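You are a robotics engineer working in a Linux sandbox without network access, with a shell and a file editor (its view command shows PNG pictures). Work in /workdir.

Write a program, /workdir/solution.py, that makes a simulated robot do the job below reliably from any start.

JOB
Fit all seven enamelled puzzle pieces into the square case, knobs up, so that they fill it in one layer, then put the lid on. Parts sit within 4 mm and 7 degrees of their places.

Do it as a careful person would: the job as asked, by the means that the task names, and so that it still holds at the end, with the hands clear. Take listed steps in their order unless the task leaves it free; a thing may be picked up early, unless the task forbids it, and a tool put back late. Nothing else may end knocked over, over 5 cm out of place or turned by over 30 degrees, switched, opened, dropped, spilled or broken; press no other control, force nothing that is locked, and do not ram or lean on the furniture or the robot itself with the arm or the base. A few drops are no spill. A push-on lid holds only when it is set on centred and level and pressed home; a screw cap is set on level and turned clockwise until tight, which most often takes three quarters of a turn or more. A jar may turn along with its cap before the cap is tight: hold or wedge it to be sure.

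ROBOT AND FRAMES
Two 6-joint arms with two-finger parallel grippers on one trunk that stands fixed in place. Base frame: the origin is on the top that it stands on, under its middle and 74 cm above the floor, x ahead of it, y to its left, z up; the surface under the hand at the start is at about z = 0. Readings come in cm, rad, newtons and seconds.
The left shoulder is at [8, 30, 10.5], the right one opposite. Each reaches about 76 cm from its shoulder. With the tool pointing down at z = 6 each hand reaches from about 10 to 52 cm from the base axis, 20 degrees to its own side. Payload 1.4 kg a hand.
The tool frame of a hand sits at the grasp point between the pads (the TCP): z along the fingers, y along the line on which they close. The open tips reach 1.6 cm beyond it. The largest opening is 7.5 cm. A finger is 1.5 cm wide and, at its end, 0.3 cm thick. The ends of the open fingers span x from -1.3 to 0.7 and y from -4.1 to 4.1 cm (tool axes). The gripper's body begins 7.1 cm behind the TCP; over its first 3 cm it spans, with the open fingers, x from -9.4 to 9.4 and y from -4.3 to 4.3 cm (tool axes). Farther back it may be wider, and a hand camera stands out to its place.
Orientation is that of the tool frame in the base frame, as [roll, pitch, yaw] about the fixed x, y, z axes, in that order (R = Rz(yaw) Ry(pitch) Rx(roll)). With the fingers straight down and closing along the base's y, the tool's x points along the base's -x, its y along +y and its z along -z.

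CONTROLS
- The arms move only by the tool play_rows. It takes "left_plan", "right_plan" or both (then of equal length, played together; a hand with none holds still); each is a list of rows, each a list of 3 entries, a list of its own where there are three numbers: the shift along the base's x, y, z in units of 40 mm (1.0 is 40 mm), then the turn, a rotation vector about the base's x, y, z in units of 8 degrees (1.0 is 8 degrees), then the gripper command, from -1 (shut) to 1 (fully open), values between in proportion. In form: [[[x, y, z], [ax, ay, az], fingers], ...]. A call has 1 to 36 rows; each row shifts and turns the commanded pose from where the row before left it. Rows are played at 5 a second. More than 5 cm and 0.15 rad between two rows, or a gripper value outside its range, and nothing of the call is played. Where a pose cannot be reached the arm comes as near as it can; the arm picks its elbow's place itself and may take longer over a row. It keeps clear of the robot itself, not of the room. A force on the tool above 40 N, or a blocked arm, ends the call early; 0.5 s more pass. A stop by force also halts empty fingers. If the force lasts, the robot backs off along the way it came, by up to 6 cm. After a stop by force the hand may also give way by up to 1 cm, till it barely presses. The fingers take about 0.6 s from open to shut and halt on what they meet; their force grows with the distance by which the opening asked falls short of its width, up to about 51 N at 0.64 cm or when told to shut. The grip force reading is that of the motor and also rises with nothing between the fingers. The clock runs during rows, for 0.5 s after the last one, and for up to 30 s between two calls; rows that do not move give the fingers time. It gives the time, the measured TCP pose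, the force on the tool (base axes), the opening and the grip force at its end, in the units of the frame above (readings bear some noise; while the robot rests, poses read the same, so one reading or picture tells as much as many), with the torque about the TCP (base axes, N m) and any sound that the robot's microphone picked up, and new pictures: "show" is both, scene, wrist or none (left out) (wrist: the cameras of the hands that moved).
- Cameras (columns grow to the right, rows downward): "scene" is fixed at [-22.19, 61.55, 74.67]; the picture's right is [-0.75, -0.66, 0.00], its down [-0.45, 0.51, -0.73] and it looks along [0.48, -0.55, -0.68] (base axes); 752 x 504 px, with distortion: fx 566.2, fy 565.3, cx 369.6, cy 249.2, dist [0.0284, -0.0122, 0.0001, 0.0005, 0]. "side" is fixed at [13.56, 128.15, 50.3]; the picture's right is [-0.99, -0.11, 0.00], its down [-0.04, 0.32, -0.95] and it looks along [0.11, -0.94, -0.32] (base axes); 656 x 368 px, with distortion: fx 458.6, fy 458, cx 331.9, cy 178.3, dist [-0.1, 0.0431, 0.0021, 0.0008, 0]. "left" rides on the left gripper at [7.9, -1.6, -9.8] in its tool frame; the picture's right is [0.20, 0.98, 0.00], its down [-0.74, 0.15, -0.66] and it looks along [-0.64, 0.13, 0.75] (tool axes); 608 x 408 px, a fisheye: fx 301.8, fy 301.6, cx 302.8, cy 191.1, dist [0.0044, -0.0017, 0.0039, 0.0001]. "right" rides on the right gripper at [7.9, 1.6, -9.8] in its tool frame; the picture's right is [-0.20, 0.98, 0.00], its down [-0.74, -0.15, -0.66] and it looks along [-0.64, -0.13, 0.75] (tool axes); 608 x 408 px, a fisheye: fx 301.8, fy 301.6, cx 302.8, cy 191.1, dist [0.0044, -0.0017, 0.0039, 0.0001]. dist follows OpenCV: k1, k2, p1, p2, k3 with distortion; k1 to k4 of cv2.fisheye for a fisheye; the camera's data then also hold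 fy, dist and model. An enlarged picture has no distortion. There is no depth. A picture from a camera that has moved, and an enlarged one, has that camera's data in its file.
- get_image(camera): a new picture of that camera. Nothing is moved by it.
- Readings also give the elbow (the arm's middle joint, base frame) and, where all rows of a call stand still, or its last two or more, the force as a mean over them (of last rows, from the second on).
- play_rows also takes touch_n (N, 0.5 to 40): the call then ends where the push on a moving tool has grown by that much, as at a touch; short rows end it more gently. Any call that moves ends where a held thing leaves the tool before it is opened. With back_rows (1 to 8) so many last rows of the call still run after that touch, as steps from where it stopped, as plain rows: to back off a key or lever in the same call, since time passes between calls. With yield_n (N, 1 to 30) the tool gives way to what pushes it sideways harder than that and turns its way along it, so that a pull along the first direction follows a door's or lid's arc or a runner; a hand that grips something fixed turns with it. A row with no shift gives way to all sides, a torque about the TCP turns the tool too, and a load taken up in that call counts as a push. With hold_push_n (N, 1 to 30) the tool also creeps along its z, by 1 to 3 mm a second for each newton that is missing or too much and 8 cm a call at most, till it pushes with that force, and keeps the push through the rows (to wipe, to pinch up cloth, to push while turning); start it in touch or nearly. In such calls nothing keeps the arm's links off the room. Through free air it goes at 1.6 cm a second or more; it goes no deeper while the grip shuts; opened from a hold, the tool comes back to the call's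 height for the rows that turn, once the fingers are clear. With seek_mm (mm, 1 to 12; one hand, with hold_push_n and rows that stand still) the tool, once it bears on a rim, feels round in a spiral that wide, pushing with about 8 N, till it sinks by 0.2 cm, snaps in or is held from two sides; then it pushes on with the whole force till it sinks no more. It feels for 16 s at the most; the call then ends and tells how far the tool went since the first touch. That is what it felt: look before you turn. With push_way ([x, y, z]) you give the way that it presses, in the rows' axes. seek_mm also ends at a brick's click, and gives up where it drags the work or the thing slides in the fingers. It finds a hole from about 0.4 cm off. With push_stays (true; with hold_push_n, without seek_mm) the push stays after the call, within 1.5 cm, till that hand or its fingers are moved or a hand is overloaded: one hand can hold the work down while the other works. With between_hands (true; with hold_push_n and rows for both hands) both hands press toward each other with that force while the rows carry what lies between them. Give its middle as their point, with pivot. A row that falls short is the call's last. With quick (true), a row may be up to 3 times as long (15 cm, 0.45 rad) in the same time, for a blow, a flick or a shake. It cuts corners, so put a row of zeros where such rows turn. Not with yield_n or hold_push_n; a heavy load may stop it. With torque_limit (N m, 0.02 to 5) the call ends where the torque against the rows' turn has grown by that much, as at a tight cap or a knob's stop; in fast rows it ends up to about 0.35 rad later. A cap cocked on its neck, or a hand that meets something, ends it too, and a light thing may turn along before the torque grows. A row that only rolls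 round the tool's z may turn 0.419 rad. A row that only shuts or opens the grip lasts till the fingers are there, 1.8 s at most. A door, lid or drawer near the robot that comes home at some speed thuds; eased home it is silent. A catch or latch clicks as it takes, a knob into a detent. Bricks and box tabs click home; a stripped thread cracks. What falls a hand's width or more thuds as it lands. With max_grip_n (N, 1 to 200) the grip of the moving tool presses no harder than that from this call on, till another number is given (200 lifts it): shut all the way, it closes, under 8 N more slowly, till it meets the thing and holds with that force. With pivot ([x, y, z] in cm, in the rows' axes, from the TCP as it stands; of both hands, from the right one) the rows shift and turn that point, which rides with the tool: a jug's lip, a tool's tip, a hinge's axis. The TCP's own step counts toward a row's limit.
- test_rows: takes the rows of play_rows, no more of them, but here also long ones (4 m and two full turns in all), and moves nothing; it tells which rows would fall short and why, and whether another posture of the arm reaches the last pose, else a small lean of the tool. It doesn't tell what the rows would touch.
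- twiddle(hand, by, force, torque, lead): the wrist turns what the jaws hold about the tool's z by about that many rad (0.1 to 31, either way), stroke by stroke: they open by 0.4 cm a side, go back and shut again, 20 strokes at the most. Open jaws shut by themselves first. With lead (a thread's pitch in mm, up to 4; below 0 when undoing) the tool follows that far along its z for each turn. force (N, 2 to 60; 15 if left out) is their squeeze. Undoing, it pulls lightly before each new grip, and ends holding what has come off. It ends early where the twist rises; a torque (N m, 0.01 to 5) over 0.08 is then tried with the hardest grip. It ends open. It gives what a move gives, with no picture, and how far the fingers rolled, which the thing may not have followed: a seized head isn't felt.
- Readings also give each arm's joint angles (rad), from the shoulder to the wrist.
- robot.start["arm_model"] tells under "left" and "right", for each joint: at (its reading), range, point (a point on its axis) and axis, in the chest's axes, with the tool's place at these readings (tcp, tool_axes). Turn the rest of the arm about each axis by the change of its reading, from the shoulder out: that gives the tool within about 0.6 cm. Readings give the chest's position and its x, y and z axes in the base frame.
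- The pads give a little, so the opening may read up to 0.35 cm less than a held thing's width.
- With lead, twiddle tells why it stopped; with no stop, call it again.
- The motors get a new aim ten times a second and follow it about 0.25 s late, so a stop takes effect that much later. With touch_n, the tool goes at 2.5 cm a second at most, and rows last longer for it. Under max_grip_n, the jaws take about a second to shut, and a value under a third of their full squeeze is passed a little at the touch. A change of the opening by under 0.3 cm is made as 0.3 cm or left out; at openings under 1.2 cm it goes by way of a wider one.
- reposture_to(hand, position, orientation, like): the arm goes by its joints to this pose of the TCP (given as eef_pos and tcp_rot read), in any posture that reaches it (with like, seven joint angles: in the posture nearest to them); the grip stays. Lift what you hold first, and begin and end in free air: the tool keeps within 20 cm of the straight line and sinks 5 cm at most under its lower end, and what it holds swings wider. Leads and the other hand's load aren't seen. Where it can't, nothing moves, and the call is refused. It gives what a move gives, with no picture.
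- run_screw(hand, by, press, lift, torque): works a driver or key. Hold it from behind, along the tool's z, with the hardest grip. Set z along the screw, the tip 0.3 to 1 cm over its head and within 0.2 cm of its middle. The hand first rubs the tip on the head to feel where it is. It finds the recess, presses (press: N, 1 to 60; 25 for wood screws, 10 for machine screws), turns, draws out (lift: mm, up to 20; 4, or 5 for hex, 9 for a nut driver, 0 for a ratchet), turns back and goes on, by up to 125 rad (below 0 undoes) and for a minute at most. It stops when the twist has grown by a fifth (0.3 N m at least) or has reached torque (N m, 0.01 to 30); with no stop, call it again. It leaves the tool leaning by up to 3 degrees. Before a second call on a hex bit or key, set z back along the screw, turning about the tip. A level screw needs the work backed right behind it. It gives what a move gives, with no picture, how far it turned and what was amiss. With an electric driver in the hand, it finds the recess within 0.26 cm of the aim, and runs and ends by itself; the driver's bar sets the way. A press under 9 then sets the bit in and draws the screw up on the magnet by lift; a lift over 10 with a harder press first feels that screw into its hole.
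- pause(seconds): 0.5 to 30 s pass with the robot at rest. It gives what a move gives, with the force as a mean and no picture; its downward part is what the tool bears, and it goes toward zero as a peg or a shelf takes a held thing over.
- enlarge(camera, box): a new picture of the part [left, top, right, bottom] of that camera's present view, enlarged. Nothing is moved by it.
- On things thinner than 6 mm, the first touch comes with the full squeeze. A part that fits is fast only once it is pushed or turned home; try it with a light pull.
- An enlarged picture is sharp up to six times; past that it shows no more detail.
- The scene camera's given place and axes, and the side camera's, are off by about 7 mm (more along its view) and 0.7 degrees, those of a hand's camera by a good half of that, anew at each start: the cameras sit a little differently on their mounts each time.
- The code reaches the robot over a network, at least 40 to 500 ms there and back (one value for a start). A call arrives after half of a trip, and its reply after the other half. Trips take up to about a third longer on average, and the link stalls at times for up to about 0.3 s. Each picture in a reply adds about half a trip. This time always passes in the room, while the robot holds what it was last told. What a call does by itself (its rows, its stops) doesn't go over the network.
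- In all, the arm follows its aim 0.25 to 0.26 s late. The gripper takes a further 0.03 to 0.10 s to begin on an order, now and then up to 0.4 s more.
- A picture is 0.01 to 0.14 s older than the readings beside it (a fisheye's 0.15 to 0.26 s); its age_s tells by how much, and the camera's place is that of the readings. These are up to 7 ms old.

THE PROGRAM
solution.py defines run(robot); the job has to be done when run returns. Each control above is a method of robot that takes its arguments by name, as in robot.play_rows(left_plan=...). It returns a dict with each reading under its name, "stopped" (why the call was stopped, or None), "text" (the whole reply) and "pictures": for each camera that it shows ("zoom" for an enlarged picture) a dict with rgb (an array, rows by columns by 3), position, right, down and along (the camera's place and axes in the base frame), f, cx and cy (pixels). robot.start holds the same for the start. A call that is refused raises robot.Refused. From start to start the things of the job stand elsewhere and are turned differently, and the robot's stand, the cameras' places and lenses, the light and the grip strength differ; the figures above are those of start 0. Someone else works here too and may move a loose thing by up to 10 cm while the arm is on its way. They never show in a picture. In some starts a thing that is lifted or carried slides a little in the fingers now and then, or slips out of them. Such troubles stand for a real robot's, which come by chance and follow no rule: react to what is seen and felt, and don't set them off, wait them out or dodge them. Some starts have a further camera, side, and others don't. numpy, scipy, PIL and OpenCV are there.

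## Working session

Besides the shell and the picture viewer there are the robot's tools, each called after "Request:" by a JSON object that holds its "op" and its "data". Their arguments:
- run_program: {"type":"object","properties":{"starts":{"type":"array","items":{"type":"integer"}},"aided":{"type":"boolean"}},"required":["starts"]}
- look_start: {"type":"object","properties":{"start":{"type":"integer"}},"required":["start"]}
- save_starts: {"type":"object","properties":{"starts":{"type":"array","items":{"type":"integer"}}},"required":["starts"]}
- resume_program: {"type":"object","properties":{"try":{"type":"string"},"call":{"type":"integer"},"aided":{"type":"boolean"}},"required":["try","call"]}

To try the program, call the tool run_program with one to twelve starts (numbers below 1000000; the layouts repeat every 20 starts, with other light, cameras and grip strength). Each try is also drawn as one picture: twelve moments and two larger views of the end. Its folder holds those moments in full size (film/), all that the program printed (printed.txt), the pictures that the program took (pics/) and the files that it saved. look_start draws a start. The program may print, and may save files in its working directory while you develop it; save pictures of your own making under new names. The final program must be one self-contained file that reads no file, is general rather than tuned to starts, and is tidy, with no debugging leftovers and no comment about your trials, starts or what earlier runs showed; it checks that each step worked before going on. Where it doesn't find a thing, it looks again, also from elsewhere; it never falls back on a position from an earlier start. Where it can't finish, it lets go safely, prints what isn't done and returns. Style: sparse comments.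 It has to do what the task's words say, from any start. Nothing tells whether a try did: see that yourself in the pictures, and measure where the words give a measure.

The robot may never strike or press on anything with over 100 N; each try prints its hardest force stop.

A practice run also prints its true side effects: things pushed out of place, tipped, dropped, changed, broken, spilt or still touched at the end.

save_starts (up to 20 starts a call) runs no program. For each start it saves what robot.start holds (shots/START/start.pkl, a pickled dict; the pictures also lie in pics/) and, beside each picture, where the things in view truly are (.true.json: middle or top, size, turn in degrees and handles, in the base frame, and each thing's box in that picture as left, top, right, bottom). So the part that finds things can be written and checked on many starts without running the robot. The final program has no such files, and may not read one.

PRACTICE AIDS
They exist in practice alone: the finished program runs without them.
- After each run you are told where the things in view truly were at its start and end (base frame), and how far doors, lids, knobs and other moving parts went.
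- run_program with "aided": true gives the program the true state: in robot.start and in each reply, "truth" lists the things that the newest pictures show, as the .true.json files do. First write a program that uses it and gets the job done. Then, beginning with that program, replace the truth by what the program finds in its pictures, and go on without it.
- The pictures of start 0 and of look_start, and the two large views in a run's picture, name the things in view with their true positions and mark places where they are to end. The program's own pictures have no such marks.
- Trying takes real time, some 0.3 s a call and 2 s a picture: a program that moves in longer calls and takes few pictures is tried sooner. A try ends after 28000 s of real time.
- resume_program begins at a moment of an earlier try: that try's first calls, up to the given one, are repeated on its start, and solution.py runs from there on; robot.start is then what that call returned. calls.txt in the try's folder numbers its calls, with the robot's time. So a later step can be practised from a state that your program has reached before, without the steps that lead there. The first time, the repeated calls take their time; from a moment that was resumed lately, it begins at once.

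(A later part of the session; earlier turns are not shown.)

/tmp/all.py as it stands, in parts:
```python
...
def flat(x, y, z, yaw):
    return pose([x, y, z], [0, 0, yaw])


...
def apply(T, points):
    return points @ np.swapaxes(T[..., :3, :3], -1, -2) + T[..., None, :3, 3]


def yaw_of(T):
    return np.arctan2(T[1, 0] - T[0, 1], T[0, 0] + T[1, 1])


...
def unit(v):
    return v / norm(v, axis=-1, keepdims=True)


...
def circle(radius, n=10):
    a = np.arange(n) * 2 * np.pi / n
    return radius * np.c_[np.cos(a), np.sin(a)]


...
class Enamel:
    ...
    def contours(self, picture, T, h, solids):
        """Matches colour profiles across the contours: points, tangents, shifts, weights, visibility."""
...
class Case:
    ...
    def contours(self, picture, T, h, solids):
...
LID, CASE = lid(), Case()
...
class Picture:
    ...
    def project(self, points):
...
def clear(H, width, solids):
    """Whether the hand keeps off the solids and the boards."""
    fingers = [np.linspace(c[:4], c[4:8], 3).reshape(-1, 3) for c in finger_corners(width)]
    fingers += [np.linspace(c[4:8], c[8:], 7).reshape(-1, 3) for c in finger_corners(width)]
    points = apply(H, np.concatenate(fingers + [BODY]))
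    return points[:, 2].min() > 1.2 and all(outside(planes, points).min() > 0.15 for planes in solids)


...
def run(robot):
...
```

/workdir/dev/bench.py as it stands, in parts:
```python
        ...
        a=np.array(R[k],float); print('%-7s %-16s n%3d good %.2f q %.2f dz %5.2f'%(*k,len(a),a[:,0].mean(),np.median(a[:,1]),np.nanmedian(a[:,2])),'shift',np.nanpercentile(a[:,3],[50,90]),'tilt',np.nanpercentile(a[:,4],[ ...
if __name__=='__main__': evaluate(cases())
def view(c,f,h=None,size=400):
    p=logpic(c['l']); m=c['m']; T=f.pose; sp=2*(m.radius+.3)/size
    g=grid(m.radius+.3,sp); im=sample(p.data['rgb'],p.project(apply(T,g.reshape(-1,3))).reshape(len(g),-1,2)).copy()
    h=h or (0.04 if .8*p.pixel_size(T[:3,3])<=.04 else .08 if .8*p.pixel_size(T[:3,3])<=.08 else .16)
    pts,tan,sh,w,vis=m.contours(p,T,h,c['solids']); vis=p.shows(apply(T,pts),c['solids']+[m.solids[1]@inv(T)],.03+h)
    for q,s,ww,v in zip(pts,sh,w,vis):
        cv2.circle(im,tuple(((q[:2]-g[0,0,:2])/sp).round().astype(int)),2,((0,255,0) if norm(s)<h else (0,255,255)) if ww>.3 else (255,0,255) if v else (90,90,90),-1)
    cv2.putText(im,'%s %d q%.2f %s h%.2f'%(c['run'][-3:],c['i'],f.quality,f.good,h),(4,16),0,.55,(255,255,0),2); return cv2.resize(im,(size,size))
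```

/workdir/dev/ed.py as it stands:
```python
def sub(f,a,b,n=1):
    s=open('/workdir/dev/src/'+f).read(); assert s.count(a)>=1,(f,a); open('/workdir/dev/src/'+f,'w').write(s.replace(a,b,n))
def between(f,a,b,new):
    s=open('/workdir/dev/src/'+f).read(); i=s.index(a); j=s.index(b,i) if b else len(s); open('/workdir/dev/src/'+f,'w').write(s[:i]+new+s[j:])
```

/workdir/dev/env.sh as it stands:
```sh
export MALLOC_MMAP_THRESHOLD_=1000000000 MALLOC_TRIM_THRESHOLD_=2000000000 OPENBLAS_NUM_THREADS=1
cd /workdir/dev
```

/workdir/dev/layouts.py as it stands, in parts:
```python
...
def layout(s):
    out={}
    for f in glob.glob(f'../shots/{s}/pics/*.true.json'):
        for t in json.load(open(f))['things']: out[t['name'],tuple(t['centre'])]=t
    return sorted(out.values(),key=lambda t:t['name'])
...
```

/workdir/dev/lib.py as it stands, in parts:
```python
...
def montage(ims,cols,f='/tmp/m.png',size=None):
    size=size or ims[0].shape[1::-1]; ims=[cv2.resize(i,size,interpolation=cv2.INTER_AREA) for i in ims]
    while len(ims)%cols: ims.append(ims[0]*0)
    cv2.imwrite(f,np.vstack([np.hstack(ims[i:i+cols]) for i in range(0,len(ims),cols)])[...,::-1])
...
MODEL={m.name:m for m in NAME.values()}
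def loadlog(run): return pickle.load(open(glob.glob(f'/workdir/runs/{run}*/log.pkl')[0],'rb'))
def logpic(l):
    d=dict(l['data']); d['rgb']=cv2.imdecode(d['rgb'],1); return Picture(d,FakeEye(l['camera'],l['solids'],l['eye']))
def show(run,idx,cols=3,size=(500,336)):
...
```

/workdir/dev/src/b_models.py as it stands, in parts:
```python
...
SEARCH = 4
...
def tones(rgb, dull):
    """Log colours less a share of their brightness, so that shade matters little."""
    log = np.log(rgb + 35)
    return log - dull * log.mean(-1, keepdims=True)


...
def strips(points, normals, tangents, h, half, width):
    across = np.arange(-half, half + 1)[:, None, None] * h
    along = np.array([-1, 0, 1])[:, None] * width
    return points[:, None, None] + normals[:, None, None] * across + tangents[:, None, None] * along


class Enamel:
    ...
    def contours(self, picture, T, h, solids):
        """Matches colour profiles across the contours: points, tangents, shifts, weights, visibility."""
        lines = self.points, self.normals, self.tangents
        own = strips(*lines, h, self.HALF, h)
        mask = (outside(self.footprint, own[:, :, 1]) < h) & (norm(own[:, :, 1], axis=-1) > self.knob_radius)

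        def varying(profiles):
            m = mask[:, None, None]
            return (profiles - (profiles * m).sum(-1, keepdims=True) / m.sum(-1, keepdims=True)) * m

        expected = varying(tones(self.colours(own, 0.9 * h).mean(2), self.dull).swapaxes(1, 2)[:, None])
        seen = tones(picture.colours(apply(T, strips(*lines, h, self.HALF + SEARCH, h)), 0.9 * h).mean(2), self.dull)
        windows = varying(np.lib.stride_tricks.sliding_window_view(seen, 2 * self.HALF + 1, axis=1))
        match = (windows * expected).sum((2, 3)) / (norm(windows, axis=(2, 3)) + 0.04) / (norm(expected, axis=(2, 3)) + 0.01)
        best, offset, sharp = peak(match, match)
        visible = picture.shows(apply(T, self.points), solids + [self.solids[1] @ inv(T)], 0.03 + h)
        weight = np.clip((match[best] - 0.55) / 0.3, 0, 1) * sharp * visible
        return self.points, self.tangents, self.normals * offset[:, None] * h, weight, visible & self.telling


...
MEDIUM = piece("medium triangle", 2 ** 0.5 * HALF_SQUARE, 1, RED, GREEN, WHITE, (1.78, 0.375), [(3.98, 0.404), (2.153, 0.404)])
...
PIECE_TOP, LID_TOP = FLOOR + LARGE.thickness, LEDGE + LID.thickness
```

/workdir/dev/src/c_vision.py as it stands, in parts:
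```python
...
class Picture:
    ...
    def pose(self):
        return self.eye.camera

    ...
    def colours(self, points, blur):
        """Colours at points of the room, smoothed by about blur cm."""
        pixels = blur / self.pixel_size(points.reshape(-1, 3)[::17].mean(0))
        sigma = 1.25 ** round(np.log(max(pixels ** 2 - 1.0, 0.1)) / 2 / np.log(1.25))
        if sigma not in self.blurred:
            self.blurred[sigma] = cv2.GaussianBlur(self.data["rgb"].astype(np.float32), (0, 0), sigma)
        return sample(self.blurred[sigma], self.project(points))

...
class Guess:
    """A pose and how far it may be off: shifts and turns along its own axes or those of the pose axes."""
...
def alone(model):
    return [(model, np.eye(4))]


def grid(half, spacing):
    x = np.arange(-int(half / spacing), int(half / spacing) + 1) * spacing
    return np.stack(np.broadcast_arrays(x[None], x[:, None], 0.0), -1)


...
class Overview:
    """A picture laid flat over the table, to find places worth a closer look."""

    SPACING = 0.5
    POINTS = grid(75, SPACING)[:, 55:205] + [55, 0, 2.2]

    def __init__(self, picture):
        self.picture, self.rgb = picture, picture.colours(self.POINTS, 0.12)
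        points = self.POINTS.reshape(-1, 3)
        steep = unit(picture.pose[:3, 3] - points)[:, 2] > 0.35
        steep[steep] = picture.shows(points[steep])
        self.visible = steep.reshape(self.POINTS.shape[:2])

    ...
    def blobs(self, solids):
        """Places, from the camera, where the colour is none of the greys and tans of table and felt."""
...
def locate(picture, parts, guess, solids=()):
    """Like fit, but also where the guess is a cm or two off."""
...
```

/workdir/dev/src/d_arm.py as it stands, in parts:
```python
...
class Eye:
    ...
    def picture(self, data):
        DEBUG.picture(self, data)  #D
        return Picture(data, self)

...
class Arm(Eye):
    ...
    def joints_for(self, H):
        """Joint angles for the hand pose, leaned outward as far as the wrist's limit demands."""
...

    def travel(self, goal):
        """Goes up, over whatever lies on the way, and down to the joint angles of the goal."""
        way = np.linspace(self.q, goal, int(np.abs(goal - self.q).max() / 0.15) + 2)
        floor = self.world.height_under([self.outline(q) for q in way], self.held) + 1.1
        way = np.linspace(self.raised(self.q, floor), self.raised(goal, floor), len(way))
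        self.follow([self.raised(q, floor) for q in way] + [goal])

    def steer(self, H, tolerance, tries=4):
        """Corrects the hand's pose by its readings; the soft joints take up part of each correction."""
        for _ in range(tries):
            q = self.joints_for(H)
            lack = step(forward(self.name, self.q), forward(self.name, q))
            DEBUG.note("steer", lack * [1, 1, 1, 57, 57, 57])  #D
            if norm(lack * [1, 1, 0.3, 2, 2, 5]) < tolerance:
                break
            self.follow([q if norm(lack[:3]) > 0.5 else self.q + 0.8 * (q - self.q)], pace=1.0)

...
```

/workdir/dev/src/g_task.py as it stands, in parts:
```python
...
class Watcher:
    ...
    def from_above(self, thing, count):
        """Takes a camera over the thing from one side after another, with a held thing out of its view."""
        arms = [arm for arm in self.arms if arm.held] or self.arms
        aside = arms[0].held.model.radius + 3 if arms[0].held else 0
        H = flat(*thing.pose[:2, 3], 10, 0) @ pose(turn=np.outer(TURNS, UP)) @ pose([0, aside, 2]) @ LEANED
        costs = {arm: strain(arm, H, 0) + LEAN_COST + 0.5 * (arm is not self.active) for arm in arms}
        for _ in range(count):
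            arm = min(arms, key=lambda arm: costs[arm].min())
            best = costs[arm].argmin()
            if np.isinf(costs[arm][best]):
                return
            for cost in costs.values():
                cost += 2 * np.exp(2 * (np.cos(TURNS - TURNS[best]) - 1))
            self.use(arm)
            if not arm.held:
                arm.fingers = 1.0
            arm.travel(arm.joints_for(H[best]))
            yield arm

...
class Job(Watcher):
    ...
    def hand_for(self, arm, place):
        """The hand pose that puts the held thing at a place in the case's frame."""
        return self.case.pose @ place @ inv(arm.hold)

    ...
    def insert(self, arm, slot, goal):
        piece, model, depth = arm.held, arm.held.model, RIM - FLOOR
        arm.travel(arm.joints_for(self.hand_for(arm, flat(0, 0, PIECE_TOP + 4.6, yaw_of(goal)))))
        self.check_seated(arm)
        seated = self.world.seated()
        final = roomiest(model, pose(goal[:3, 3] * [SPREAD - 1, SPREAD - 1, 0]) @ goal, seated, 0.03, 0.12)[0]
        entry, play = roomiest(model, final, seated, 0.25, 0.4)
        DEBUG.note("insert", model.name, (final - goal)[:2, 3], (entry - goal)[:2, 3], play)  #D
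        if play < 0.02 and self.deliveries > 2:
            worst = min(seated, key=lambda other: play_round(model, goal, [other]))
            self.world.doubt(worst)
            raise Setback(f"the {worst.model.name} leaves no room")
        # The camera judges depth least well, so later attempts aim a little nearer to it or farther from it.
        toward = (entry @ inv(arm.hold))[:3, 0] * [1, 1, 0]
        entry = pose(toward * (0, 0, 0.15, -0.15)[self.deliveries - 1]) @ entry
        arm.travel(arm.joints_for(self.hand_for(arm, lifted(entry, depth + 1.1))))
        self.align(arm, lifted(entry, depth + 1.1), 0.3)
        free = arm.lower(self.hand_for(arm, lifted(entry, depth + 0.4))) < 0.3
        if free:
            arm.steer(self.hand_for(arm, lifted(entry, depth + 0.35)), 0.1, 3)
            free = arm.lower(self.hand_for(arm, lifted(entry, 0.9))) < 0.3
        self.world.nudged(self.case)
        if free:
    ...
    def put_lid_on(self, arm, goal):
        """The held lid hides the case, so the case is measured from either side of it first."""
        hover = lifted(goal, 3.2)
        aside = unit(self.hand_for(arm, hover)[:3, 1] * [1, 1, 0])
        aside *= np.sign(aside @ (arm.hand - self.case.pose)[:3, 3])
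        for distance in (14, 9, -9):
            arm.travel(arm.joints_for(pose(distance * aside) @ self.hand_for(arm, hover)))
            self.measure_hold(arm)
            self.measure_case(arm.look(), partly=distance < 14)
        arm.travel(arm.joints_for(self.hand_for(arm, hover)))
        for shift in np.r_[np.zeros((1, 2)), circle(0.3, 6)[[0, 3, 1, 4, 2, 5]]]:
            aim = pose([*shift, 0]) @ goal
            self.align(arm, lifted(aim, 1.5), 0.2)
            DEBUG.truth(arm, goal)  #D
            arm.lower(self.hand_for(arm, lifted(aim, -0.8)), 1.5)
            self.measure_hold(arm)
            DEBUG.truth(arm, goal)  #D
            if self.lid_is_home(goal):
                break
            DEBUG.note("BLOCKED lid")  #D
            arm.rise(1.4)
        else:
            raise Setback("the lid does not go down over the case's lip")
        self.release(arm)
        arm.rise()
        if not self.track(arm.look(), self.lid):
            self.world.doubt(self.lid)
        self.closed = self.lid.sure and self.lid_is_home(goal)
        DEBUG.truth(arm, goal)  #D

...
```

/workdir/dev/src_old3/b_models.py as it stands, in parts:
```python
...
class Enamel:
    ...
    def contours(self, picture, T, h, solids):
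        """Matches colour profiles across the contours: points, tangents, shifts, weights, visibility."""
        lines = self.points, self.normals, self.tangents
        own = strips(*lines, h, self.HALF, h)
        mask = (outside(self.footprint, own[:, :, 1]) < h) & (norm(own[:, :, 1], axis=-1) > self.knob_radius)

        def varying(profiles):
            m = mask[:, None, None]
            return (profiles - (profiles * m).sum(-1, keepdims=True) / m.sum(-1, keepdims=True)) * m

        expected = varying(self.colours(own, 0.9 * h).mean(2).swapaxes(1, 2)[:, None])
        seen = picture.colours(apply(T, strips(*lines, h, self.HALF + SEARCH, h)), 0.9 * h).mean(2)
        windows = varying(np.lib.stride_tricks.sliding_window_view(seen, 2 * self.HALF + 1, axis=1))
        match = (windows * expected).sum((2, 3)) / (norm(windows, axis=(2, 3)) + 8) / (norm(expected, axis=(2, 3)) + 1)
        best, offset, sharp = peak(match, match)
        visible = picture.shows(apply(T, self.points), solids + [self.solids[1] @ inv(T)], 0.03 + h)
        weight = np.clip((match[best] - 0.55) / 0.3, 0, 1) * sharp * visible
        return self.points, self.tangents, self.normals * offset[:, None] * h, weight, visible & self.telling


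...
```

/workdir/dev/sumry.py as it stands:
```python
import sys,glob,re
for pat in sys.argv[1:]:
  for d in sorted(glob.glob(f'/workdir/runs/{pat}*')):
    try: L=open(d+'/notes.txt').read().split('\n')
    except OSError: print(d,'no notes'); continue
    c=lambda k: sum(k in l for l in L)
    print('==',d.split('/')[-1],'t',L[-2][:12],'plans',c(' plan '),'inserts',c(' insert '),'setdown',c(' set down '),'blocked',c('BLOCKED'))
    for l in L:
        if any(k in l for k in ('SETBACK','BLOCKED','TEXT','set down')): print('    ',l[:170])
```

View /tmp/m.png

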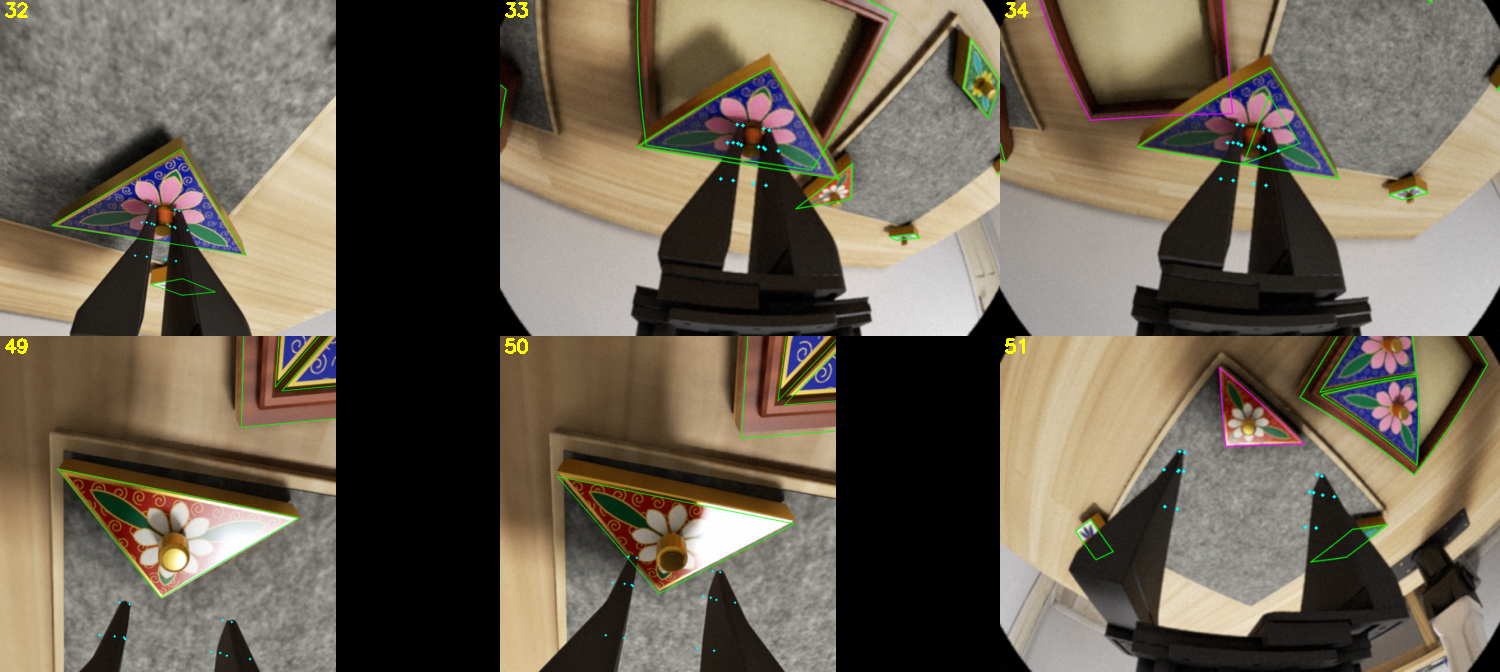

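```bash
. /workdir/dev/env.sh; python - <<'E'
from layouts import layout
print([t for t in layout(7) if 'petal' in t['name']])
from ed import *
sub('c_vision.py','grid(75, SPACING)[:, 55:205] + [55, 0, 2.2]','grid(78, SPACING)[:, 78:235] + [28, 0, 2.2]')
sub('b_models.py','''        seen = tones(picture.colours(apply(T, strips(*lines, h, self.HALF + SEARCH, h)), 0.9 * h).mean(2), self.dull)
        windows = varying(np.lib.stride_tricks.sliding_window_view(seen, 2 * self.HALF + 1, axis=1))
''','''        seen = picture.colours(apply(T, strips(*lines, h, self.HALF + SEARCH, h)), 0.9 * h).mean(2)
        windows = varying(np.lib.stride_tricks.sliding_window_view(tones(seen, self.dull), 2 * self.HALF + 1, axis=1))
''')
sub('b_models.py','''        return self.points, self.tangents, self.normals * offset[:, None] * h, weight, visible & self.telling
''','''        glare = (seen[:, self.HALF + SEARCH - 1:][:, :3].min((1, 2)) > 200) & (weight < 0.3)
        return self.points, self.tangents, self.normals * offset[:, None] * h, weight, visible & self.telling & ~glare
''')
sub('d_arm.py','''    def travel(self, goal):
        """Goes up, over whatever lies on the way, and down to the joint angles of the goal."""''','''    def travel(self, goal, descend=True):
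        """Goes up, over whatever lies on the way, and down to the joint angles of the goal."""''')
sub('d_arm.py','''for q in way] + [goal])''','''for q in way] + [goal] * descend)''')
sub('d_arm.py','''    def steer(''','''    def hover(self, H):
        """Goes to the hand pose, or as far above it as keeps the hand clear."""
        self.travel(self.joints_for(H), descend=False)

    def steer(''')
sub('g_task.py','''            arm.travel(arm.joints_for(H[best]))
''','''            arm.hover(H[best])
''')
sub('g_task.py','''        arm.travel(arm.joints_for(self.hand_for(arm, flat(0, 0, PIECE_TOP + 4.6, yaw_of(goal)))))
''','''        toward_camera = unit((goal @ inv(arm.hold))[:3, 0] * [1, 1, 0])
        arm.hover(self.hand_for(arm, pose(3 * toward_camera) @ flat(0, 0, PIECE_TOP + 4.6, yaw_of(goal))))
''')
sub('g_task.py','''        toward = (entry @ inv(arm.hold))[:3, 0] * [1, 1, 0]
        entry = pose(toward * (0''','''        entry = pose(toward_camera * (0''')
sub('g_task.py','''            arm.travel(arm.joints_for(pose(distance * aside) @ self.hand_for(arm, hover)))
''','''            arm.hover(pose(distance * aside) @ self.hand_for(arm, hover))
''')
sub('g_task.py','''        arm.travel(arm.joints_for(self.hand_for(arm, hover)))
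''','''        arm.hover(self.hand_for(arm, hover))
''')
E
python - <<'E'
from lib import *
L=loadlog('022_start208')
for i in (49,50):
    p=logpic(L[i]); T=L[i]['things'][4][1]; f=locate(p,alone(MEDIUM),Guess(T)); print(f.good,f.quality,f.matched)
L=loadlog('022_start207')
for i in (0,26,41):
    p=logpic(L[i]); print([ (p.pose@b)[:2,3].round() for b in Overview(p).blobs([])])
E
python build.py
```

```text
[{'name': 'large petal', 'centre': [25.3, 62.5, -33.8], 'size': [5.7, 5.3, 6.7], 'yaw': 0.0, 'tilt': 1, 'foot_top_z': [-37.2, -30.4]}]
True 0.8526315789473684 81
True 0.8961038961038961 69
[array([35., -9.]), array([35., -5.]), array([ 31., -13.]), array([ 42., -11.]), array([  1., -13.]), array([ 20., -17.]), array([20., 13.]), array([35., 12.]), array([20., 19.]), array([26., 12.]), array([36., 18.]), array([31., 12.])]
[array([ 33., -10.]), array([44., -8.]), array([37., -5.]), array([ 40., -16.]), array([ 38., -16.]), array([ 38., -10.]), array([  2., -11.]), array([ 22., -14.])]
[array([  3., -15.])]
1550 lines
```

Request:
{"op": "run_program", "data": {"starts": [227,204,210,211,212,213,214,215,216,217,218,219]}}

```text
start 227: the program crashed; ended at 790 s after 381 calls; force stops 0; side effects: none; picture: runs/023_start227/film.png
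truly, at the start (base frame, cm): square case middle [27.8, 20.3, 1.4], turned -95.0 degrees; large triangle middle [26.7, 44.6, 2.6], turned 36.0 degrees; large triangle middle [11.8, 60.8, 2.3], turned -159.0 degrees; medium triangle middle [33.7, 34.6, 2.6], turned -2.0 degrees; square block middle [40.7, 54.5, 2.3], turned 10.0 degrees; slanted block middle [14.2, 37.3, 2.6], turned -88.0 degrees; small triangle middle [20.3, -14.7, 2.6], turned 48.0 degrees; small triangle middle [0.4, -13.5, 1.7], turned 140.0 degrees; enamelled lid middle [36.9, -10.9, 3.5], turned -81.0 degrees; puzzle board middle [25.5, 45.0, 0.5], turned -90.0 degrees; lid board middle [29.6, -11.7, 0.5], turned -81.0 degrees; large petal middle [25.3, 62.5, -33.8], turned 0.0 degrees
truly, at the end (base frame, cm): square case middle [27.8, 20.3, 1.4], turned -95.0 degrees; large triangle middle [28.2, 23.9, 2.6], turned 175.0 degrees; large triangle middle [31.4, 20.1, 2.6], turned 85.0 degrees; medium triangle middle [22.0, 15.3, 2.6], turned 130.0 degrees; square block middle [40.7, 54.5, 2.3], turned 10.0 degrees; slanted block middle [14.2, 37.3, 2.6], turned -88.0 degrees; small triangle middle [20.3, -14.7, 2.6], turned 48.0 degrees; small triangle middle [0.4, -13.5, 1.7], turned 140.0 degrees; enamelled lid middle [36.9, -10.9, 3.5], turned -81.0 degrees; puzzle board middle [25.5, 45.0, 0.5], turned -90.0 degrees
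Setback: the case is not seen where it stood.
Setback: the case is not seen where it stood.
Setback: the case is not seen where it stood.
Setback: the case is not seen where it stood.
Setback: the case is not seen where it stood.
Setback: the case is not seen where it stood.
Setback: the case is not seen where it stood.
Setback: the case is not seen where it stood.
Setback: the left arm was stopped: out of reach.
Setback: the left arm was stopped: out of reach.
Setback: the left arm was stopped: out of reach.
Setback: the left arm was stopped: out of reach.
Setback: the left arm was stopped: out of reach.
Setback: the left arm was stopped: out of reach.
Setback: the left arm was stopped: out of reach.
real 1211 s, 166 pictures, 15 setbacks
Traceback (most recent call last):
  File "solution.py", line 1492, in attempt
    action()
    ~~~~~~^^
  File "solution.py", line 1479, in advance
    self.fetch()
    ~~~~~~~~~~^^
  File "solution.py", line 1448, in fetch
    self.pick(plan)
    ~~~~~~~~~^^^^^^
  File "solution.py", line 1298, in pick
    arm.travel(arm.joints_for(above(5.5)))
    ~~~~~~~~~~^^^^^^^^^^^^^^^^^^^^^^^^^^^^
  File "solution.py", line 742, in travel
    self.follow([self.raised(q, floor) for q in way] + [goal] * descend)
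    ~~~~~~~~~~~^^^^^^^^^^^^^^^^^^^^^^^^^^^^^^^^^^^^^^^^^^^^^^^^^^^^^^^^^
  File "solution.py", line 707, in follow
    self.play(steps)
    ~~~~~~~~~^^^^^^^
  File "solution.py", line 694, in play
    raise Setback(f"the {self.name} arm was stopped: {reply['stopped'] or 'out of reach'}")
<run_path>.Setback: the left arm was stopped: out of reach

During handling of the above exception, another exception occurred:

Traceback (most recent call last):
  File "solution.py", line 1516, in run
    job.work()  #D
    ~~~~~~~~^^
  File "solution.py", line 1501, in work
    self.attempt(self.advance)
    ~~~~~~~~~~~~^^^^^^^^^^^^^^
  File "solution.py", line 1495, in attempt
    DEBUG.setback(setback)  #D
    ~~~~~~~~~~~~~^^^^^^^^^
  File "solution.py", line 1544, in setback
    if s.setbacks>MAXSET: raise RuntimeError('too many setbacks')
                          ^^^^^^^^^^^^^^^^^^^^^^^^^^^^^^^^^^^^^^^
RuntimeError: too many setbacks

start 204: the program ran to its end; ended at 994 s after 422 calls; force stops 0; side effects: none; picture: runs/023_start204/film.png
truly, at the start (base frame, cm): square case middle [29.8, -21.1, 1.4], turned -94.0 degrees; large triangle middle [36.5, 5.1, 2.6], turned 39.0 degrees; large triangle middle [29.0, 19.1, 2.6], turned 21.0 degrees; medium triangle middle [44.0, -4.5, 2.6], turned 1.0 degrees; square block middle [50.2, 16.3, 2.3], turned 151.0 degrees; slanted block middle [24.4, -2.9, 2.6], turned -85.0 degrees; small triangle middle [6.7, -51.2, 1.7], turned -157.0 degrees; small triangle middle [25.4, -61.3, 2.6], turned -140.0 degrees; enamelled lid middle [46.5, -57.4, 3.3], turned -86.0 degrees; lid board middle [36.7, -49.6, 0.5], turned -92.0 degrees; puzzle board middle [35.2, 5.4, 0.5], turned -87.0 degrees
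truly, at the end (base frame, cm): square case middle [29.8, -21.1, 1.4], turned -94.0 degrees; large triangle middle [29.5, -24.7, 2.6], turned -4.0 degrees; large triangle middle [33.2, -21.3, 2.6], turned 87.0 degrees; medium triangle middle [24.6, -15.5, 2.6], turned 42.0 degrees; square block middle [30.0, -17.5, 2.6], turned 87.0 degrees; slanted block middle [24.2, -22.7, 2.6], turned -94.0 degrees; small triangle middle [33.5, -15.8, 2.6], turned 177.0 degrees; small triangle middle [27.9, -21.1, 2.6], turned -93.0 degrees; enamelled lid middle [29.8, -21.1, 4.7], turned -3.0 degrees
Setback: the large triangle is not in the fingers.
Setback: the slanted piece does not go into its slot.
Setback: the square is not in the fingers.
Done: all pieces are in the case and the lid is on.
real 1237 s, 128 pictures, 3 setbacks

start 210: the simulator could not run this start; take another

start 211: the program ran to its end; ended at 553 s after 367 calls; force stops 0; side effects: none; picture: runs/023_start211/film.png
truly, at the start (base frame, cm): square case middle [43.1, -20.1, 1.4], turned 172.0 degrees; large triangle middle [35.1, 12.7, 2.6], turned 88.0 degrees; large triangle middle [20.8, 19.0, 2.5], turned -21.0 degrees; medium triangle middle [50.7, -0.5, 2.3], turned 94.0 degrees; square block middle [50.7, 14.6, 2.4], turned 0.0 degrees; slanted block middle [24.2, -2.7, 2.6], turned -88.0 degrees; small triangle middle [21.8, -39.7, 2.6], turned 176.0 degrees; small triangle middle [8.9, -55.3, 1.7], turned -123.0 degrees; enamelled lid middle [39.1, -42.4, 3.5], turned -170.0 degrees; lid board middle [34.7, -46.7, 0.5], turned -94.0 degrees; puzzle board middle [35.5, 5.0, 0.5], turned -90.0 degrees
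truly, at the end (base frame, cm): square case middle [43.1, -20.1, 1.4], turned 172.0 degrees; large triangle middle [42.6, -23.7, 2.6], turned -8.0 degrees; large triangle middle [39.5, -19.5, 2.6], turned -98.0 degrees; medium triangle middle [49.3, -15.4, 2.6], turned -53.0 degrees; square block middle [46.8, -20.5, 2.6], turned 172.0 degrees; slanted block middle [42.1, -14.4, 2.6], turned -8.0 degrees; small triangle middle [48.0, -24.5, 2.6], turned 82.0 degrees; small triangle middle [43.4, -18.1, 2.6], turned 172.0 degrees; enamelled lid middle [43.1, -20.0, 4.7], turned -98.0 degrees
Setback: the right arm was stopped: out of reach.
Done: all pieces are in the case and the lid is on.
real 918 s, 88 pictures, 1 setbacks

start 212: the program ran to its end; ended at 665 s after 413 calls; force stops 0; side effects: none; picture: runs/023_start212/film.png
truly, at the start (base frame, cm): square case middle [30.1, -9.7, 1.4], turned -89.0 degrees; large triangle middle [36.7, 14.6, 2.6], turned 36.0 degrees; large triangle middle [19.3, 23.2, 2.4], turned -15.0 degrees; medium triangle middle [47.2, 0.8, 2.6], turned -88.0 degrees; square block middle [39.4, 28.4, 2.6], turned 35.0 degrees; slanted block middle [24.2, 7.3, 2.6], turned -88.0 degrees; small triangle middle [27.1, -36.8, 2.5], turned -43.0 degrees; small triangle middle [20.1, -51.8, 1.7], turned 65.0 degrees; enamelled lid middle [47.3, -32.8, 3.5], turned -78.0 degrees; lid board middle [42.5, -39.6, 0.5], turned -76.0 degrees; puzzle board middle [35.5, 15.0, 0.5], turned -90.0 degrees
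truly, at the end (base frame, cm): square case middle [30.1, -9.7, 1.4], turned -89.0 degrees; large triangle middle [26.4, -9.7, 2.6], turned -89.0 degrees; large triangle middle [30.0, -5.9, 2.6], turned -179.0 degrees; medium triangle middle [35.7, -14.9, 2.6], turned -134.0 degrees; square block middle [30.1, -13.3, 2.6], turned 1.0 degrees; slanted block middle [35.4, -7.8, 2.6], turned -89.0 degrees; small triangle middle [26.5, -15.1, 2.6], turned 1.0 degrees; small triangle middle [32.0, -9.6, 2.6], turned 91.0 degrees; enamelled lid middle [30.1, -9.6, 4.7], turned -89.0 degrees
Setback: the medium triangle is not seen where it lay.
Setback: the case is not seen where it stood.
Done: all pieces are in the case and the lid is on.
real 1031 s, 120 pictures, 2 setbacks

start 213: the simulator could not run this start; take another

start 214: the program ran to its end; ended at 522 s after 342 calls; force stops 0; side effects: none; picture: runs/023_start214/film.png
truly, at the start (base frame, cm): square case middle [23.2, -5.5, 1.4], turned -1.0 degrees; large triangle middle [39.8, 21.3, 2.6], turned -13.0 degrees; large triangle middle [18.5, 38.8, 2.0], turned 81.0 degrees; medium triangle middle [43.4, 8.8, 2.6], turned 91.0 degrees; square block middle [36.9, 32.8, 2.6], turned -11.0 degrees; slanted block middle [19.2, 12.3, 2.6], turned -88.0 degrees; small triangle middle [23.8, -30.0, 2.6], turned 63.0 degrees; small triangle middle [25.9, -42.3, 2.6], turned 95.0 degrees; enamelled lid middle [42.4, -27.5, 3.5], turned -86.0 degrees; lid board middle [32.9, -32.4, 0.5], turned -84.0 degrees; puzzle board middle [30.5, 20.0, 0.5], turned -90.0 degrees
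truly, at the end (base frame, cm): square case middle [23.2, -5.5, 1.4], turned -1.0 degrees; large triangle middle [19.7, -5.4, 2.6], turned -91.0 degrees; large triangle middle [23.2, -9.2, 2.6], turned -2.0 degrees; medium triangle middle [28.9, -0.2, 2.6], turned -47.0 degrees; square block middle [26.9, -5.6, 2.6], turned -1.0 degrees; slanted block middle [21.7, 0.1, 2.6], turned 179.0 degrees; small triangle middle [28.6, -9.4, 2.6], turned 88.0 degrees; small triangle middle [23.3, -3.4, 2.6], turned 178.0 degrees; enamelled lid middle [23.3, -5.5, 4.7], turned -91.0 degrees
Setback: the medium triangle is not in the fingers.
Done: all pieces are in the case and the lid is on.
real 901 s, 93 pictures, 1 setbacks

start 215: the simulator could not run this start; take another

start 216: the simulator could not run this start; take another

start 217: the program ran to its end; ended at 583 s after 354 calls; force stops 0; side effects: none; picture: runs/023_start217/film.png
truly, at the start (base frame, cm): square case middle [33.5, -10.5, 1.4], turned -90.0 degrees; large triangle middle [37.4, 15.3, 2.6], turned 27.0 degrees; large triangle middle [32.0, 33.6, 2.3], turned -103.0 degrees; medium triangle middle [42.7, 4.4, 2.6], turned -11.0 degrees; square block middle [50.4, 29.1, 2.3], turned -98.0 degrees; slanted block middle [27.9, 4.9, 2.6], turned -8.0 degrees; small triangle middle [28.0, -30.9, 2.6], turned 23.0 degrees; small triangle middle [24.4, -50.1, 2.4], turned 43.0 degrees; enamelled lid middle [44.3, -30.8, 3.5], turned 83.0 degrees; lid board middle [39.3, -37.0, 0.5], turned -99.0 degrees; puzzle board middle [36.3, 15.9, 0.5], turned -99.0 degrees
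truly, at the end (base frame, cm): square case middle [33.5, -10.5, 1.4], turned -90.0 degrees; large triangle middle [29.8, -10.3, 2.6], turned -90.0 degrees; large triangle middle [33.3, -6.8, 2.6], turned -180.0 degrees; medium triangle middle [39.0, -16.0, 2.6], turned -135.0 degrees; square block middle [33.5, -14.1, 2.6], turned 0.0 degrees; slanted block middle [39.0, -8.6, 2.6], turned -90.0 degrees; small triangle middle [29.8, -15.8, 2.6], turned 0.0 degrees; small triangle middle [35.3, -10.5, 2.6], turned 90.0 degrees; enamelled lid middle [33.5, -10.4, 4.7], turned 90.0 degrees
Done: all pieces are in the case and the lid is on.
real 933 s, 95 pictures, 0 setbacks

start 218: the program did not end by itself; ended at 27 s after 14 calls; force stops 0; side effects: none; picture: runs/023_start218/film.png
truly, at the start (base frame, cm): square case middle [33.5, -10.5, 1.4], turned -90.0 degrees; large triangle middle [36.7, 14.6, 2.6], turned 36.0 degrees; large triangle middle [25.7, 28.6, 2.6], turned -18.0 degrees; medium triangle middle [41.6, 2.1, 2.6], turned -2.0 degrees; square block middle [51.2, 25.8, 2.3], turned -23.0 degrees; slanted block middle [24.2, 7.3, 2.6], turned -88.0 degrees; small triangle middle [26.7, -30.9, 2.6], turned 10.0 degrees; small triangle middle [28.2, -41.2, 2.6], turned -31.0 degrees; enamelled lid middle [47.4, -31.6, 3.5], turned 158.0 degrees; lid board middle [36.8, -37.1, 0.5], turned -85.0 degrees; puzzle board middle [35.5, 15.0, 0.5], turned -90.0 degrees
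truly, at the end (base frame, cm): square case middle [33.5, -10.5, 1.4], turned -90.0 degrees; large triangle middle [36.7, 14.6, 2.6], turned 36.0 degrees; large triangle middle [25.7, 28.6, 2.6], turned -18.0 degrees; medium triangle middle [41.6, 2.1, 2.6], turned -2.0 degrees; square block middle [51.2, 25.8, 2.3], turned -23.0 degrees; slanted block middle [24.2, 7.3, 2.6], turned -88.0 degrees; small triangle middle [26.7, -30.9, 2.6], turned 10.0 degrees; small triangle middle [28.2, -41.2, 2.6], turned -31.0 degrees; enamelled lid middle [47.4, -31.6, 3.5], turned 158.0 degrees; lid board middle [36.8, -37.1, 0.5], turned -85.0 degrees

start 219: the simulator could not run this start; take another
```

```bash
. /workdir/dev/env.sh; ls ../runs/023_start218 ../runs/023_start210; cat ../runs/023_start218/printed.txt; tail -3 ../runs/023_start218/calls.txt | cut -c1-200; dmesg 2>/dev/null | tail -5; cat /sys/fs/cgroup/memory.events /sys/fs/cgroup/memory.peak 2>/dev/null; python sumry.py 023 | cut -c1-260 | awk '!s[substr($0,17)]++'
```

```text
../runs/023_start210:
pics
printed.txt
solution.py

../runs/023_start218:
calls.txt
film
film.png
pics
printed.txt
solution.py
12 25.5 s get_image
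13 26.2 s enlarge
14 27.1 s enlarge
== 023_start204 t  994.2 p127  plans 11 inserts 8 setdown 1 blocked 0
      208.9 p34 TEXT stopped in row 6 (right hand): the held thing left the tool; the commanded pose is now the measured one []
      208.9 p34 SETBACK the large triangle is not in the fingers
      532.3 p73 SETBACK the slanted piece does not go into its slot
      673.0 p90 set down square [34.17 0.06 4.84]
      678.1 p90 TEXT stopped in row 6 (left hand): the held thing left the tool; the commanded pose is now the measured one []
      678.1 p90 SETBACK the square is not in the fingers
/workdir/runs/023_start210 no notes
== 023_start211 t  552.6 p87 E plans 10 inserts 7 setdown 1 blocked 0
      186.9 p29 TEXT None ['right hand out of reach, approached as far as the arm can: row 13 (row 13: joint 4 at its end (1 is at the shoulder); short by 0.8 cm and 0.052 rad
      186.9 p29 SETBACK the right arm was stopped: out of reach
      359.1 p56 set down square [34.28 -0.06 4.93]
== 023_start212 t  665.4 p119  plans 10 inserts 7 setdown 0 blocked 0
      183.0 p34 SETBACK the medium triangle is not seen where it lay
      225.3 p40 SETBACK the case is not seen where it stood
/workdir/runs/023_start213 no notes
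== 023_start214 t  521.5 p92 E plans 9 inserts 7 setdown 0 blocked 0
      197.7 p36 TEXT stopped in row 7 (left hand): the held thing left the tool; the commanded pose is now the measured one []
      197.7 p36 SETBACK the medium triangle is not in the fingers
/workdir/runs/023_start215 no notes
/workdir/runs/023_start216 no notes
== 023_start217 t  583.2 p94 E plans 9 inserts 7 setdown 1 blocked 0
      390.3 p63 set down square [33.83 5.98 4.81]
/workdir/runs/023_start218 no notes
/workdir/runs/023_start219 no notes
== 023_start227 t  790.1 p165  plans 12 inserts 11 setdown 2 blocked 0
      342.2 p84 set down large triangle [19.14 3.18 4.25]
      439.2 p103 SETBACK the case is not seen where it stood
      565.1 p136 set down large triangle [45.92 15.35 4.68]
      782.0 p165 TEXT None ["left hand out of reach, approached as far as the arm can: row 1 (row 1: the arm would meet the robot's body; short by 0.5 cm and 0.0 rad)"]
      782.0 p165 SETBACK the left arm was stopped: out of reach
      783.9 p165 TEXT None ["left hand out of reach, approached as far as the arm can: row 4 (row 4: the arm would meet the robot's body; short by 0.4 cm and 0.122 rad)"]
      785.2 p165 TEXT None ["left hand out of reach, approached as far as the arm can: row 1 (row 1: the arm would meet the robot's body; short by 0.4 cm and 0.122 rad)"]
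      787.6 p165 TEXT None ["left hand out of reach, approached as far as the arm can: row 1 (row 1: the arm would meet the robot's body; short by 0.5 cm and 0.122 rad)"]
```

```bash
. /workdir/dev/env.sh; awk '$1>290 && $1<480' ../runs/023_start227/notes.txt | grep -v -e steer -e lower -e 'expects' | cut -c1-140 | head -60; grep -n ' plan ' ../runs/023_start227/notes.txt | cut -c1-120;  python -c "
from lib import *
show('023_start227',[101,102,103,104,105,106],3)"
```

```text
 292.6 p70 track medium triangle True 0.84 101
 292.6 p70 track square True 1.00 119
 298.7 p72 found left case 0.75 [27.71 19.53 -0.22] [False]
 306.8 p73 track case True 0.84 92
 306.8 p73 insert large triangle [0.06 0.00] [-0.10 0.00] 0.19
 312.7 p74 hold True 0.99 134 [-0.00 0.00 0.01 -0.00 0.08 -0.02] [-0.17 -0.14 0.56]
 312.7 p75 track case False 0.35 28
 312.7 p75 SETBACK the case is not seen where it stood
 316.4 p76 track medium triangle True 0.77 37
 316.4 p76 track square True 0.99 118
 327.0 p78 track small triangle False 0.05 5
 327.0 p80 found scene case 0.75 [29.00 18.44 0.45] [False]
 335.8 p82 track medium triangle True 0.76 58
 335.8 p82 track square True 0.98 117
 342.2 p84 found left case 0.90 [27.89 20.47 0.10] [False]
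 342.2 p84 set down large triangle [19.14 3.18 4.25]
 361.3 p85 track large triangle True 0.99 140
 361.3 p85 plan large triangle left 0.02 0 [270.00 -7.00] [11.53 61.08 2.89]
 369.2 p86 track large triangle True 0.98 153
 372.2 p87 track large triangle True 0.99 139
 380.7 p87 gripped 1.15 [0.01 0.04 -0.10 0.00 0.00 0.00]
 382.5 p88 hold True 0.99 136 [-0.00 -0.09 0.06 -0.10 -0.03 -0.21] [-0.20 -0.10 1.00]
 388.4 p89 track case True 0.88 91
 388.4 p89 insert large triangle [0.06 0.00] [-0.10 0.00] 0.19
 390.9 p90 hold True 0.99 136 [-0.01 0.00 0.02 -0.24 -0.05 -0.11] [-0.20 -0.09 1.01]
 390.9 p91 track case False 0.40 31
 390.9 p91 SETBACK the case is not seen where it stood
 394.6 p92 track medium triangle False 0.56 14
 394.6 p92 track square True 0.99 118
 410.3 p96 found scene case 0.83 [28.98 18.45 0.45] [False]
 419.9 p98 track medium triangle True 0.75 53
 419.9 p98 track square True 0.99 118
 426.4 p100 found left case 0.80 [27.81 20.76 -0.39] [False]
 433.9 p101 track case True 0.86 89
 433.9 p101 insert large triangle [0.06 0.00] [-0.10 0.00] 0.19
 439.2 p102 hold True 0.98 135 [0.00 0.00 0.00 -0.23 0.01 -0.04] [-0.21 -0.10 1.01]
 439.2 p103 track case False 0.39 30
 439.2 p103 SETBACK the case is not seen where it stood
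 442.8 p104 track medium triangle True 0.61 17
 442.8 p104 track square True 0.93 111
 453.2 p106 track large triangle True 0.93 139
 453.2 p106 track small triangle False 0.05 5
 453.2 p108 found scene case 0.74 [29.00 18.44 0.45] [False]
 461.1 p110 track medium triangle True 0.78 58
 461.1 p110 track square True 0.98 117
 467.5 p112 found left case 0.86 [27.93 20.60 -0.15] [False]
 475.3 p113 track case True 0.83 86
 475.3 p113 insert large triangle [0.06 0.00] [-0.10 0.00] 0.19
 479.2 p114 hold True 0.98 135 [0.00 0.00 0.00 -0.18 0.06 -0.05] [-0.21 -0.09 1.02]
 479.2 p115 track case False 0.38 30
 479.2 p115 SETBACK the case is not seen where it stood
26: 140.0 p31 plan large triangle left 0.00 0 [270.00 0.00] [27.76 44.21 2.62]
123: 361.3 p85 plan large triangle left 0.02 0 [270.00 -7.00] [11.53 61.08 2.89]
222: 590.4 p137 plan large triangle left 0.36 1 [210.00 0.00] [46.04 14.93 1.72]
274: 648.8 p147 plan large triangle left 0.27 0 [50.00 14.00] [19.18 3.33 2.49]
319: 705.7 p155 plan medium triangle left 0.00 0 [90.00 0.00] [33.81 34.50 2.70]
365: 768.0 p163 plan slanted piece left 0.06 0 [250.00 -7.00] [14.21 37.59 2.74]
377: 782.0 p165 plan slanted piece left 0.19 0 [70.00 7.00] [14.30 37.54 2.79]
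380: 783.9 p165 plan slanted piece left 0.19 0 [70.00 7.00] [14.30 37.54 2.79]
383: 785.2 p165 plan slanted piece left 0.19 0 [70.00 7.00] [14.30 37.54 2.79]
386: 786.4 p165 plan slanted piece left 0.19 0 [70.00 7.00] [14.30 37.54 2.79]
389: 787.6 p165 plan slanted piece left 0.19 0 [70.00 7.00] [14.30 37.54 2.79]
392: 788.8 p165 plan slanted piece left 0.19 0 [70.00 7.00] [14.30 37.54 2.79]
```

View /tmp/m.png

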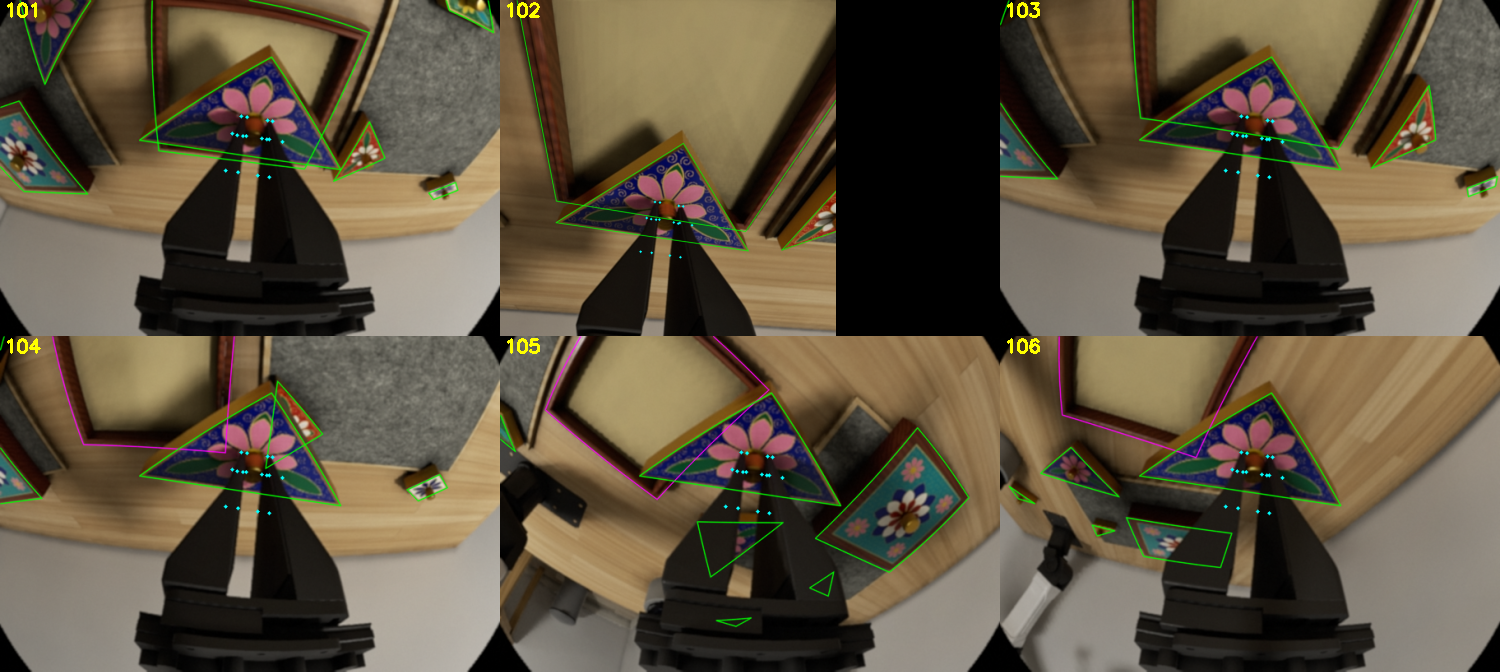

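```bash
. /workdir/dev/env.sh; f(){ awk -v a=$2 -v b=$3 '$1>a && $1<b' ../runs/023_start$1/notes.txt | grep -v -e steer -e 'expects' | cut -c1-140; echo; }; f 212 176 228 | grep -v lower; f 204 505 534; cat > t_cv.py <<'E'
from lib import *
def casepic(run,i,h=0.08):
    L=loadlog(run); l=L[i]; p=logpic(l); th=[(MODEL[n],T,s,pl) for n,T,s,pl in l['things']]
    sol=[s@inv(T) for m,T,su,pl in th[1:] if su and pl is None for s in m.solids]
    parts=alone(CASE)+[(m,pl) for m,T,s,pl in th if pl is not None]
    f=locate(p,parts,Guess(th[0][1]),sol); T=f.pose
    sol+=[s@inv(T@pl) for m,pl in parts[1:] for s in m.solids]
    pts,tan,sh,w,vis=CASE.contours(p,T,h,sol); im=cv2.resize((255*(p.data['rgb']/255.)**.6).astype(np.uint8),None,fx=2,fy=2,interpolation=cv2.INTER_CUBIC)
    for uv,s,ww,v in zip(p.project(apply(T,pts)),sh,w,vis):
        if v: cv2.circle(im,tuple((uv*2+.5).round().astype(int)),2,((0,255,0) if norm(s)<h else (0,255,255)) if ww>.3 else (255,0,255),-1)
    cv2.putText(im,'%s %d q%.2f %s'%(run[-3:],i,f.quality,f.good),(4,26),0,.9,(255,255,0),2); return im
if __name__=='__main__': montage([casepic('023_start227',103)[:450,200:1000],casepic('023_start212',40)[:450,200:1000],casepic('023_start227',101)[:450,200:1000],casepic('022_start208',38)[:450,200:1000]],2)
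E
python t_cv.py
```

```text
 177.5 p32 track medium triangle True 0.97 119
 181.0 p33 track medium triangle True 0.97 116
 181.0 p33 plan medium triangle right 0.19 0 [110.00 -14.00] [47.11 3.04 2.70]
 183.0 p34 track medium triangle False 0.09 12
 183.0 p34 SETBACK the medium triangle is not seen where it lay
 194.4 p36 found left medium triangle 0.89 [47.36 2.94 2.49] [False]
 194.4 p36 plan medium triangle right 0.68 1 [170.00 -14.00] [47.36 2.94 2.49]
 206.6 p37 track medium triangle True 0.97 128
 210.6 p38 track medium triangle True 0.86 95
 220.3 p38 gripped 1.17 [-0.05 0.00 -0.04 -0.00 0.00 0.00]
 221.9 p39 hold True 0.85 86 [-0.25 0.22 -0.04 -0.15 -0.91 -1.18] [-0.42 0.22 0.93]
 225.3 p40 track case False 0.06 17
 225.3 p40 SETBACK the case is not seen where it stood

 508.7 p70 track case True 0.78 225
 508.7 p70 seated medium triangle True 0.95 [0.02 -0.09] 0.08 rise 0.21
 508.7 p70 insert slanted piece [-0.04 0.07] [-0.04 0.07] 0.04
 512.4 p71 hold True 0.92 109 [0.03 0.01 -0.05 -0.02 -0.85 -0.15] [-0.27 0.03 0.74]
 512.4 p72 track case True 0.72 134
 512.4 p72 align [-0.03 0.11 -0.02] 0.12
 517.0 p72 lower [0.11 0.06 -0.37 -0.19 0.30 -0.02] 0 [-0.30 0.90 1.00]
 518.6 p72 lower [0.00 0.03 -0.04 -0.23 0.43 -0.02] 0 [-0.20 0.80 -1.30]
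 520.3 p72 lower [0.02 0.05 -1.11 0.32 0.03 -0.13] 0 [-0.50 -0.60 0.50]
 521.9 p72 lower [-0.03 0.04 -1.10 0.17 0.10 -0.02] 0.29 [0.90 0.40 2.40]
 523.6 p72 lower [0.03 0.02 -1.01 0.19 0.06 -0.13] 0.50 [-0.10 0.80 4.10]
 525.2 p72 lower [-0.00 -0.01 -0.93 0.27 0.21 -0.02] 0.72 [0.90 0.20 6.80]
 527.0 p72 lower [0.01 -0.01 -0.88 0.26 0.21 -0.02] 0.97 [1.30 0.40 9.40]
 527.0 p73 hold True 0.92 110 [0.03 -0.01 -0.04 0.27 0.86 -0.73] [-0.27 0.02 0.68]
 527.0 p73 down False [1.81 1.74 1.77 1.84] [-0.02 0.01 1.79]
 532.3 p73 SETBACK the slanted piece does not go into its slot
```

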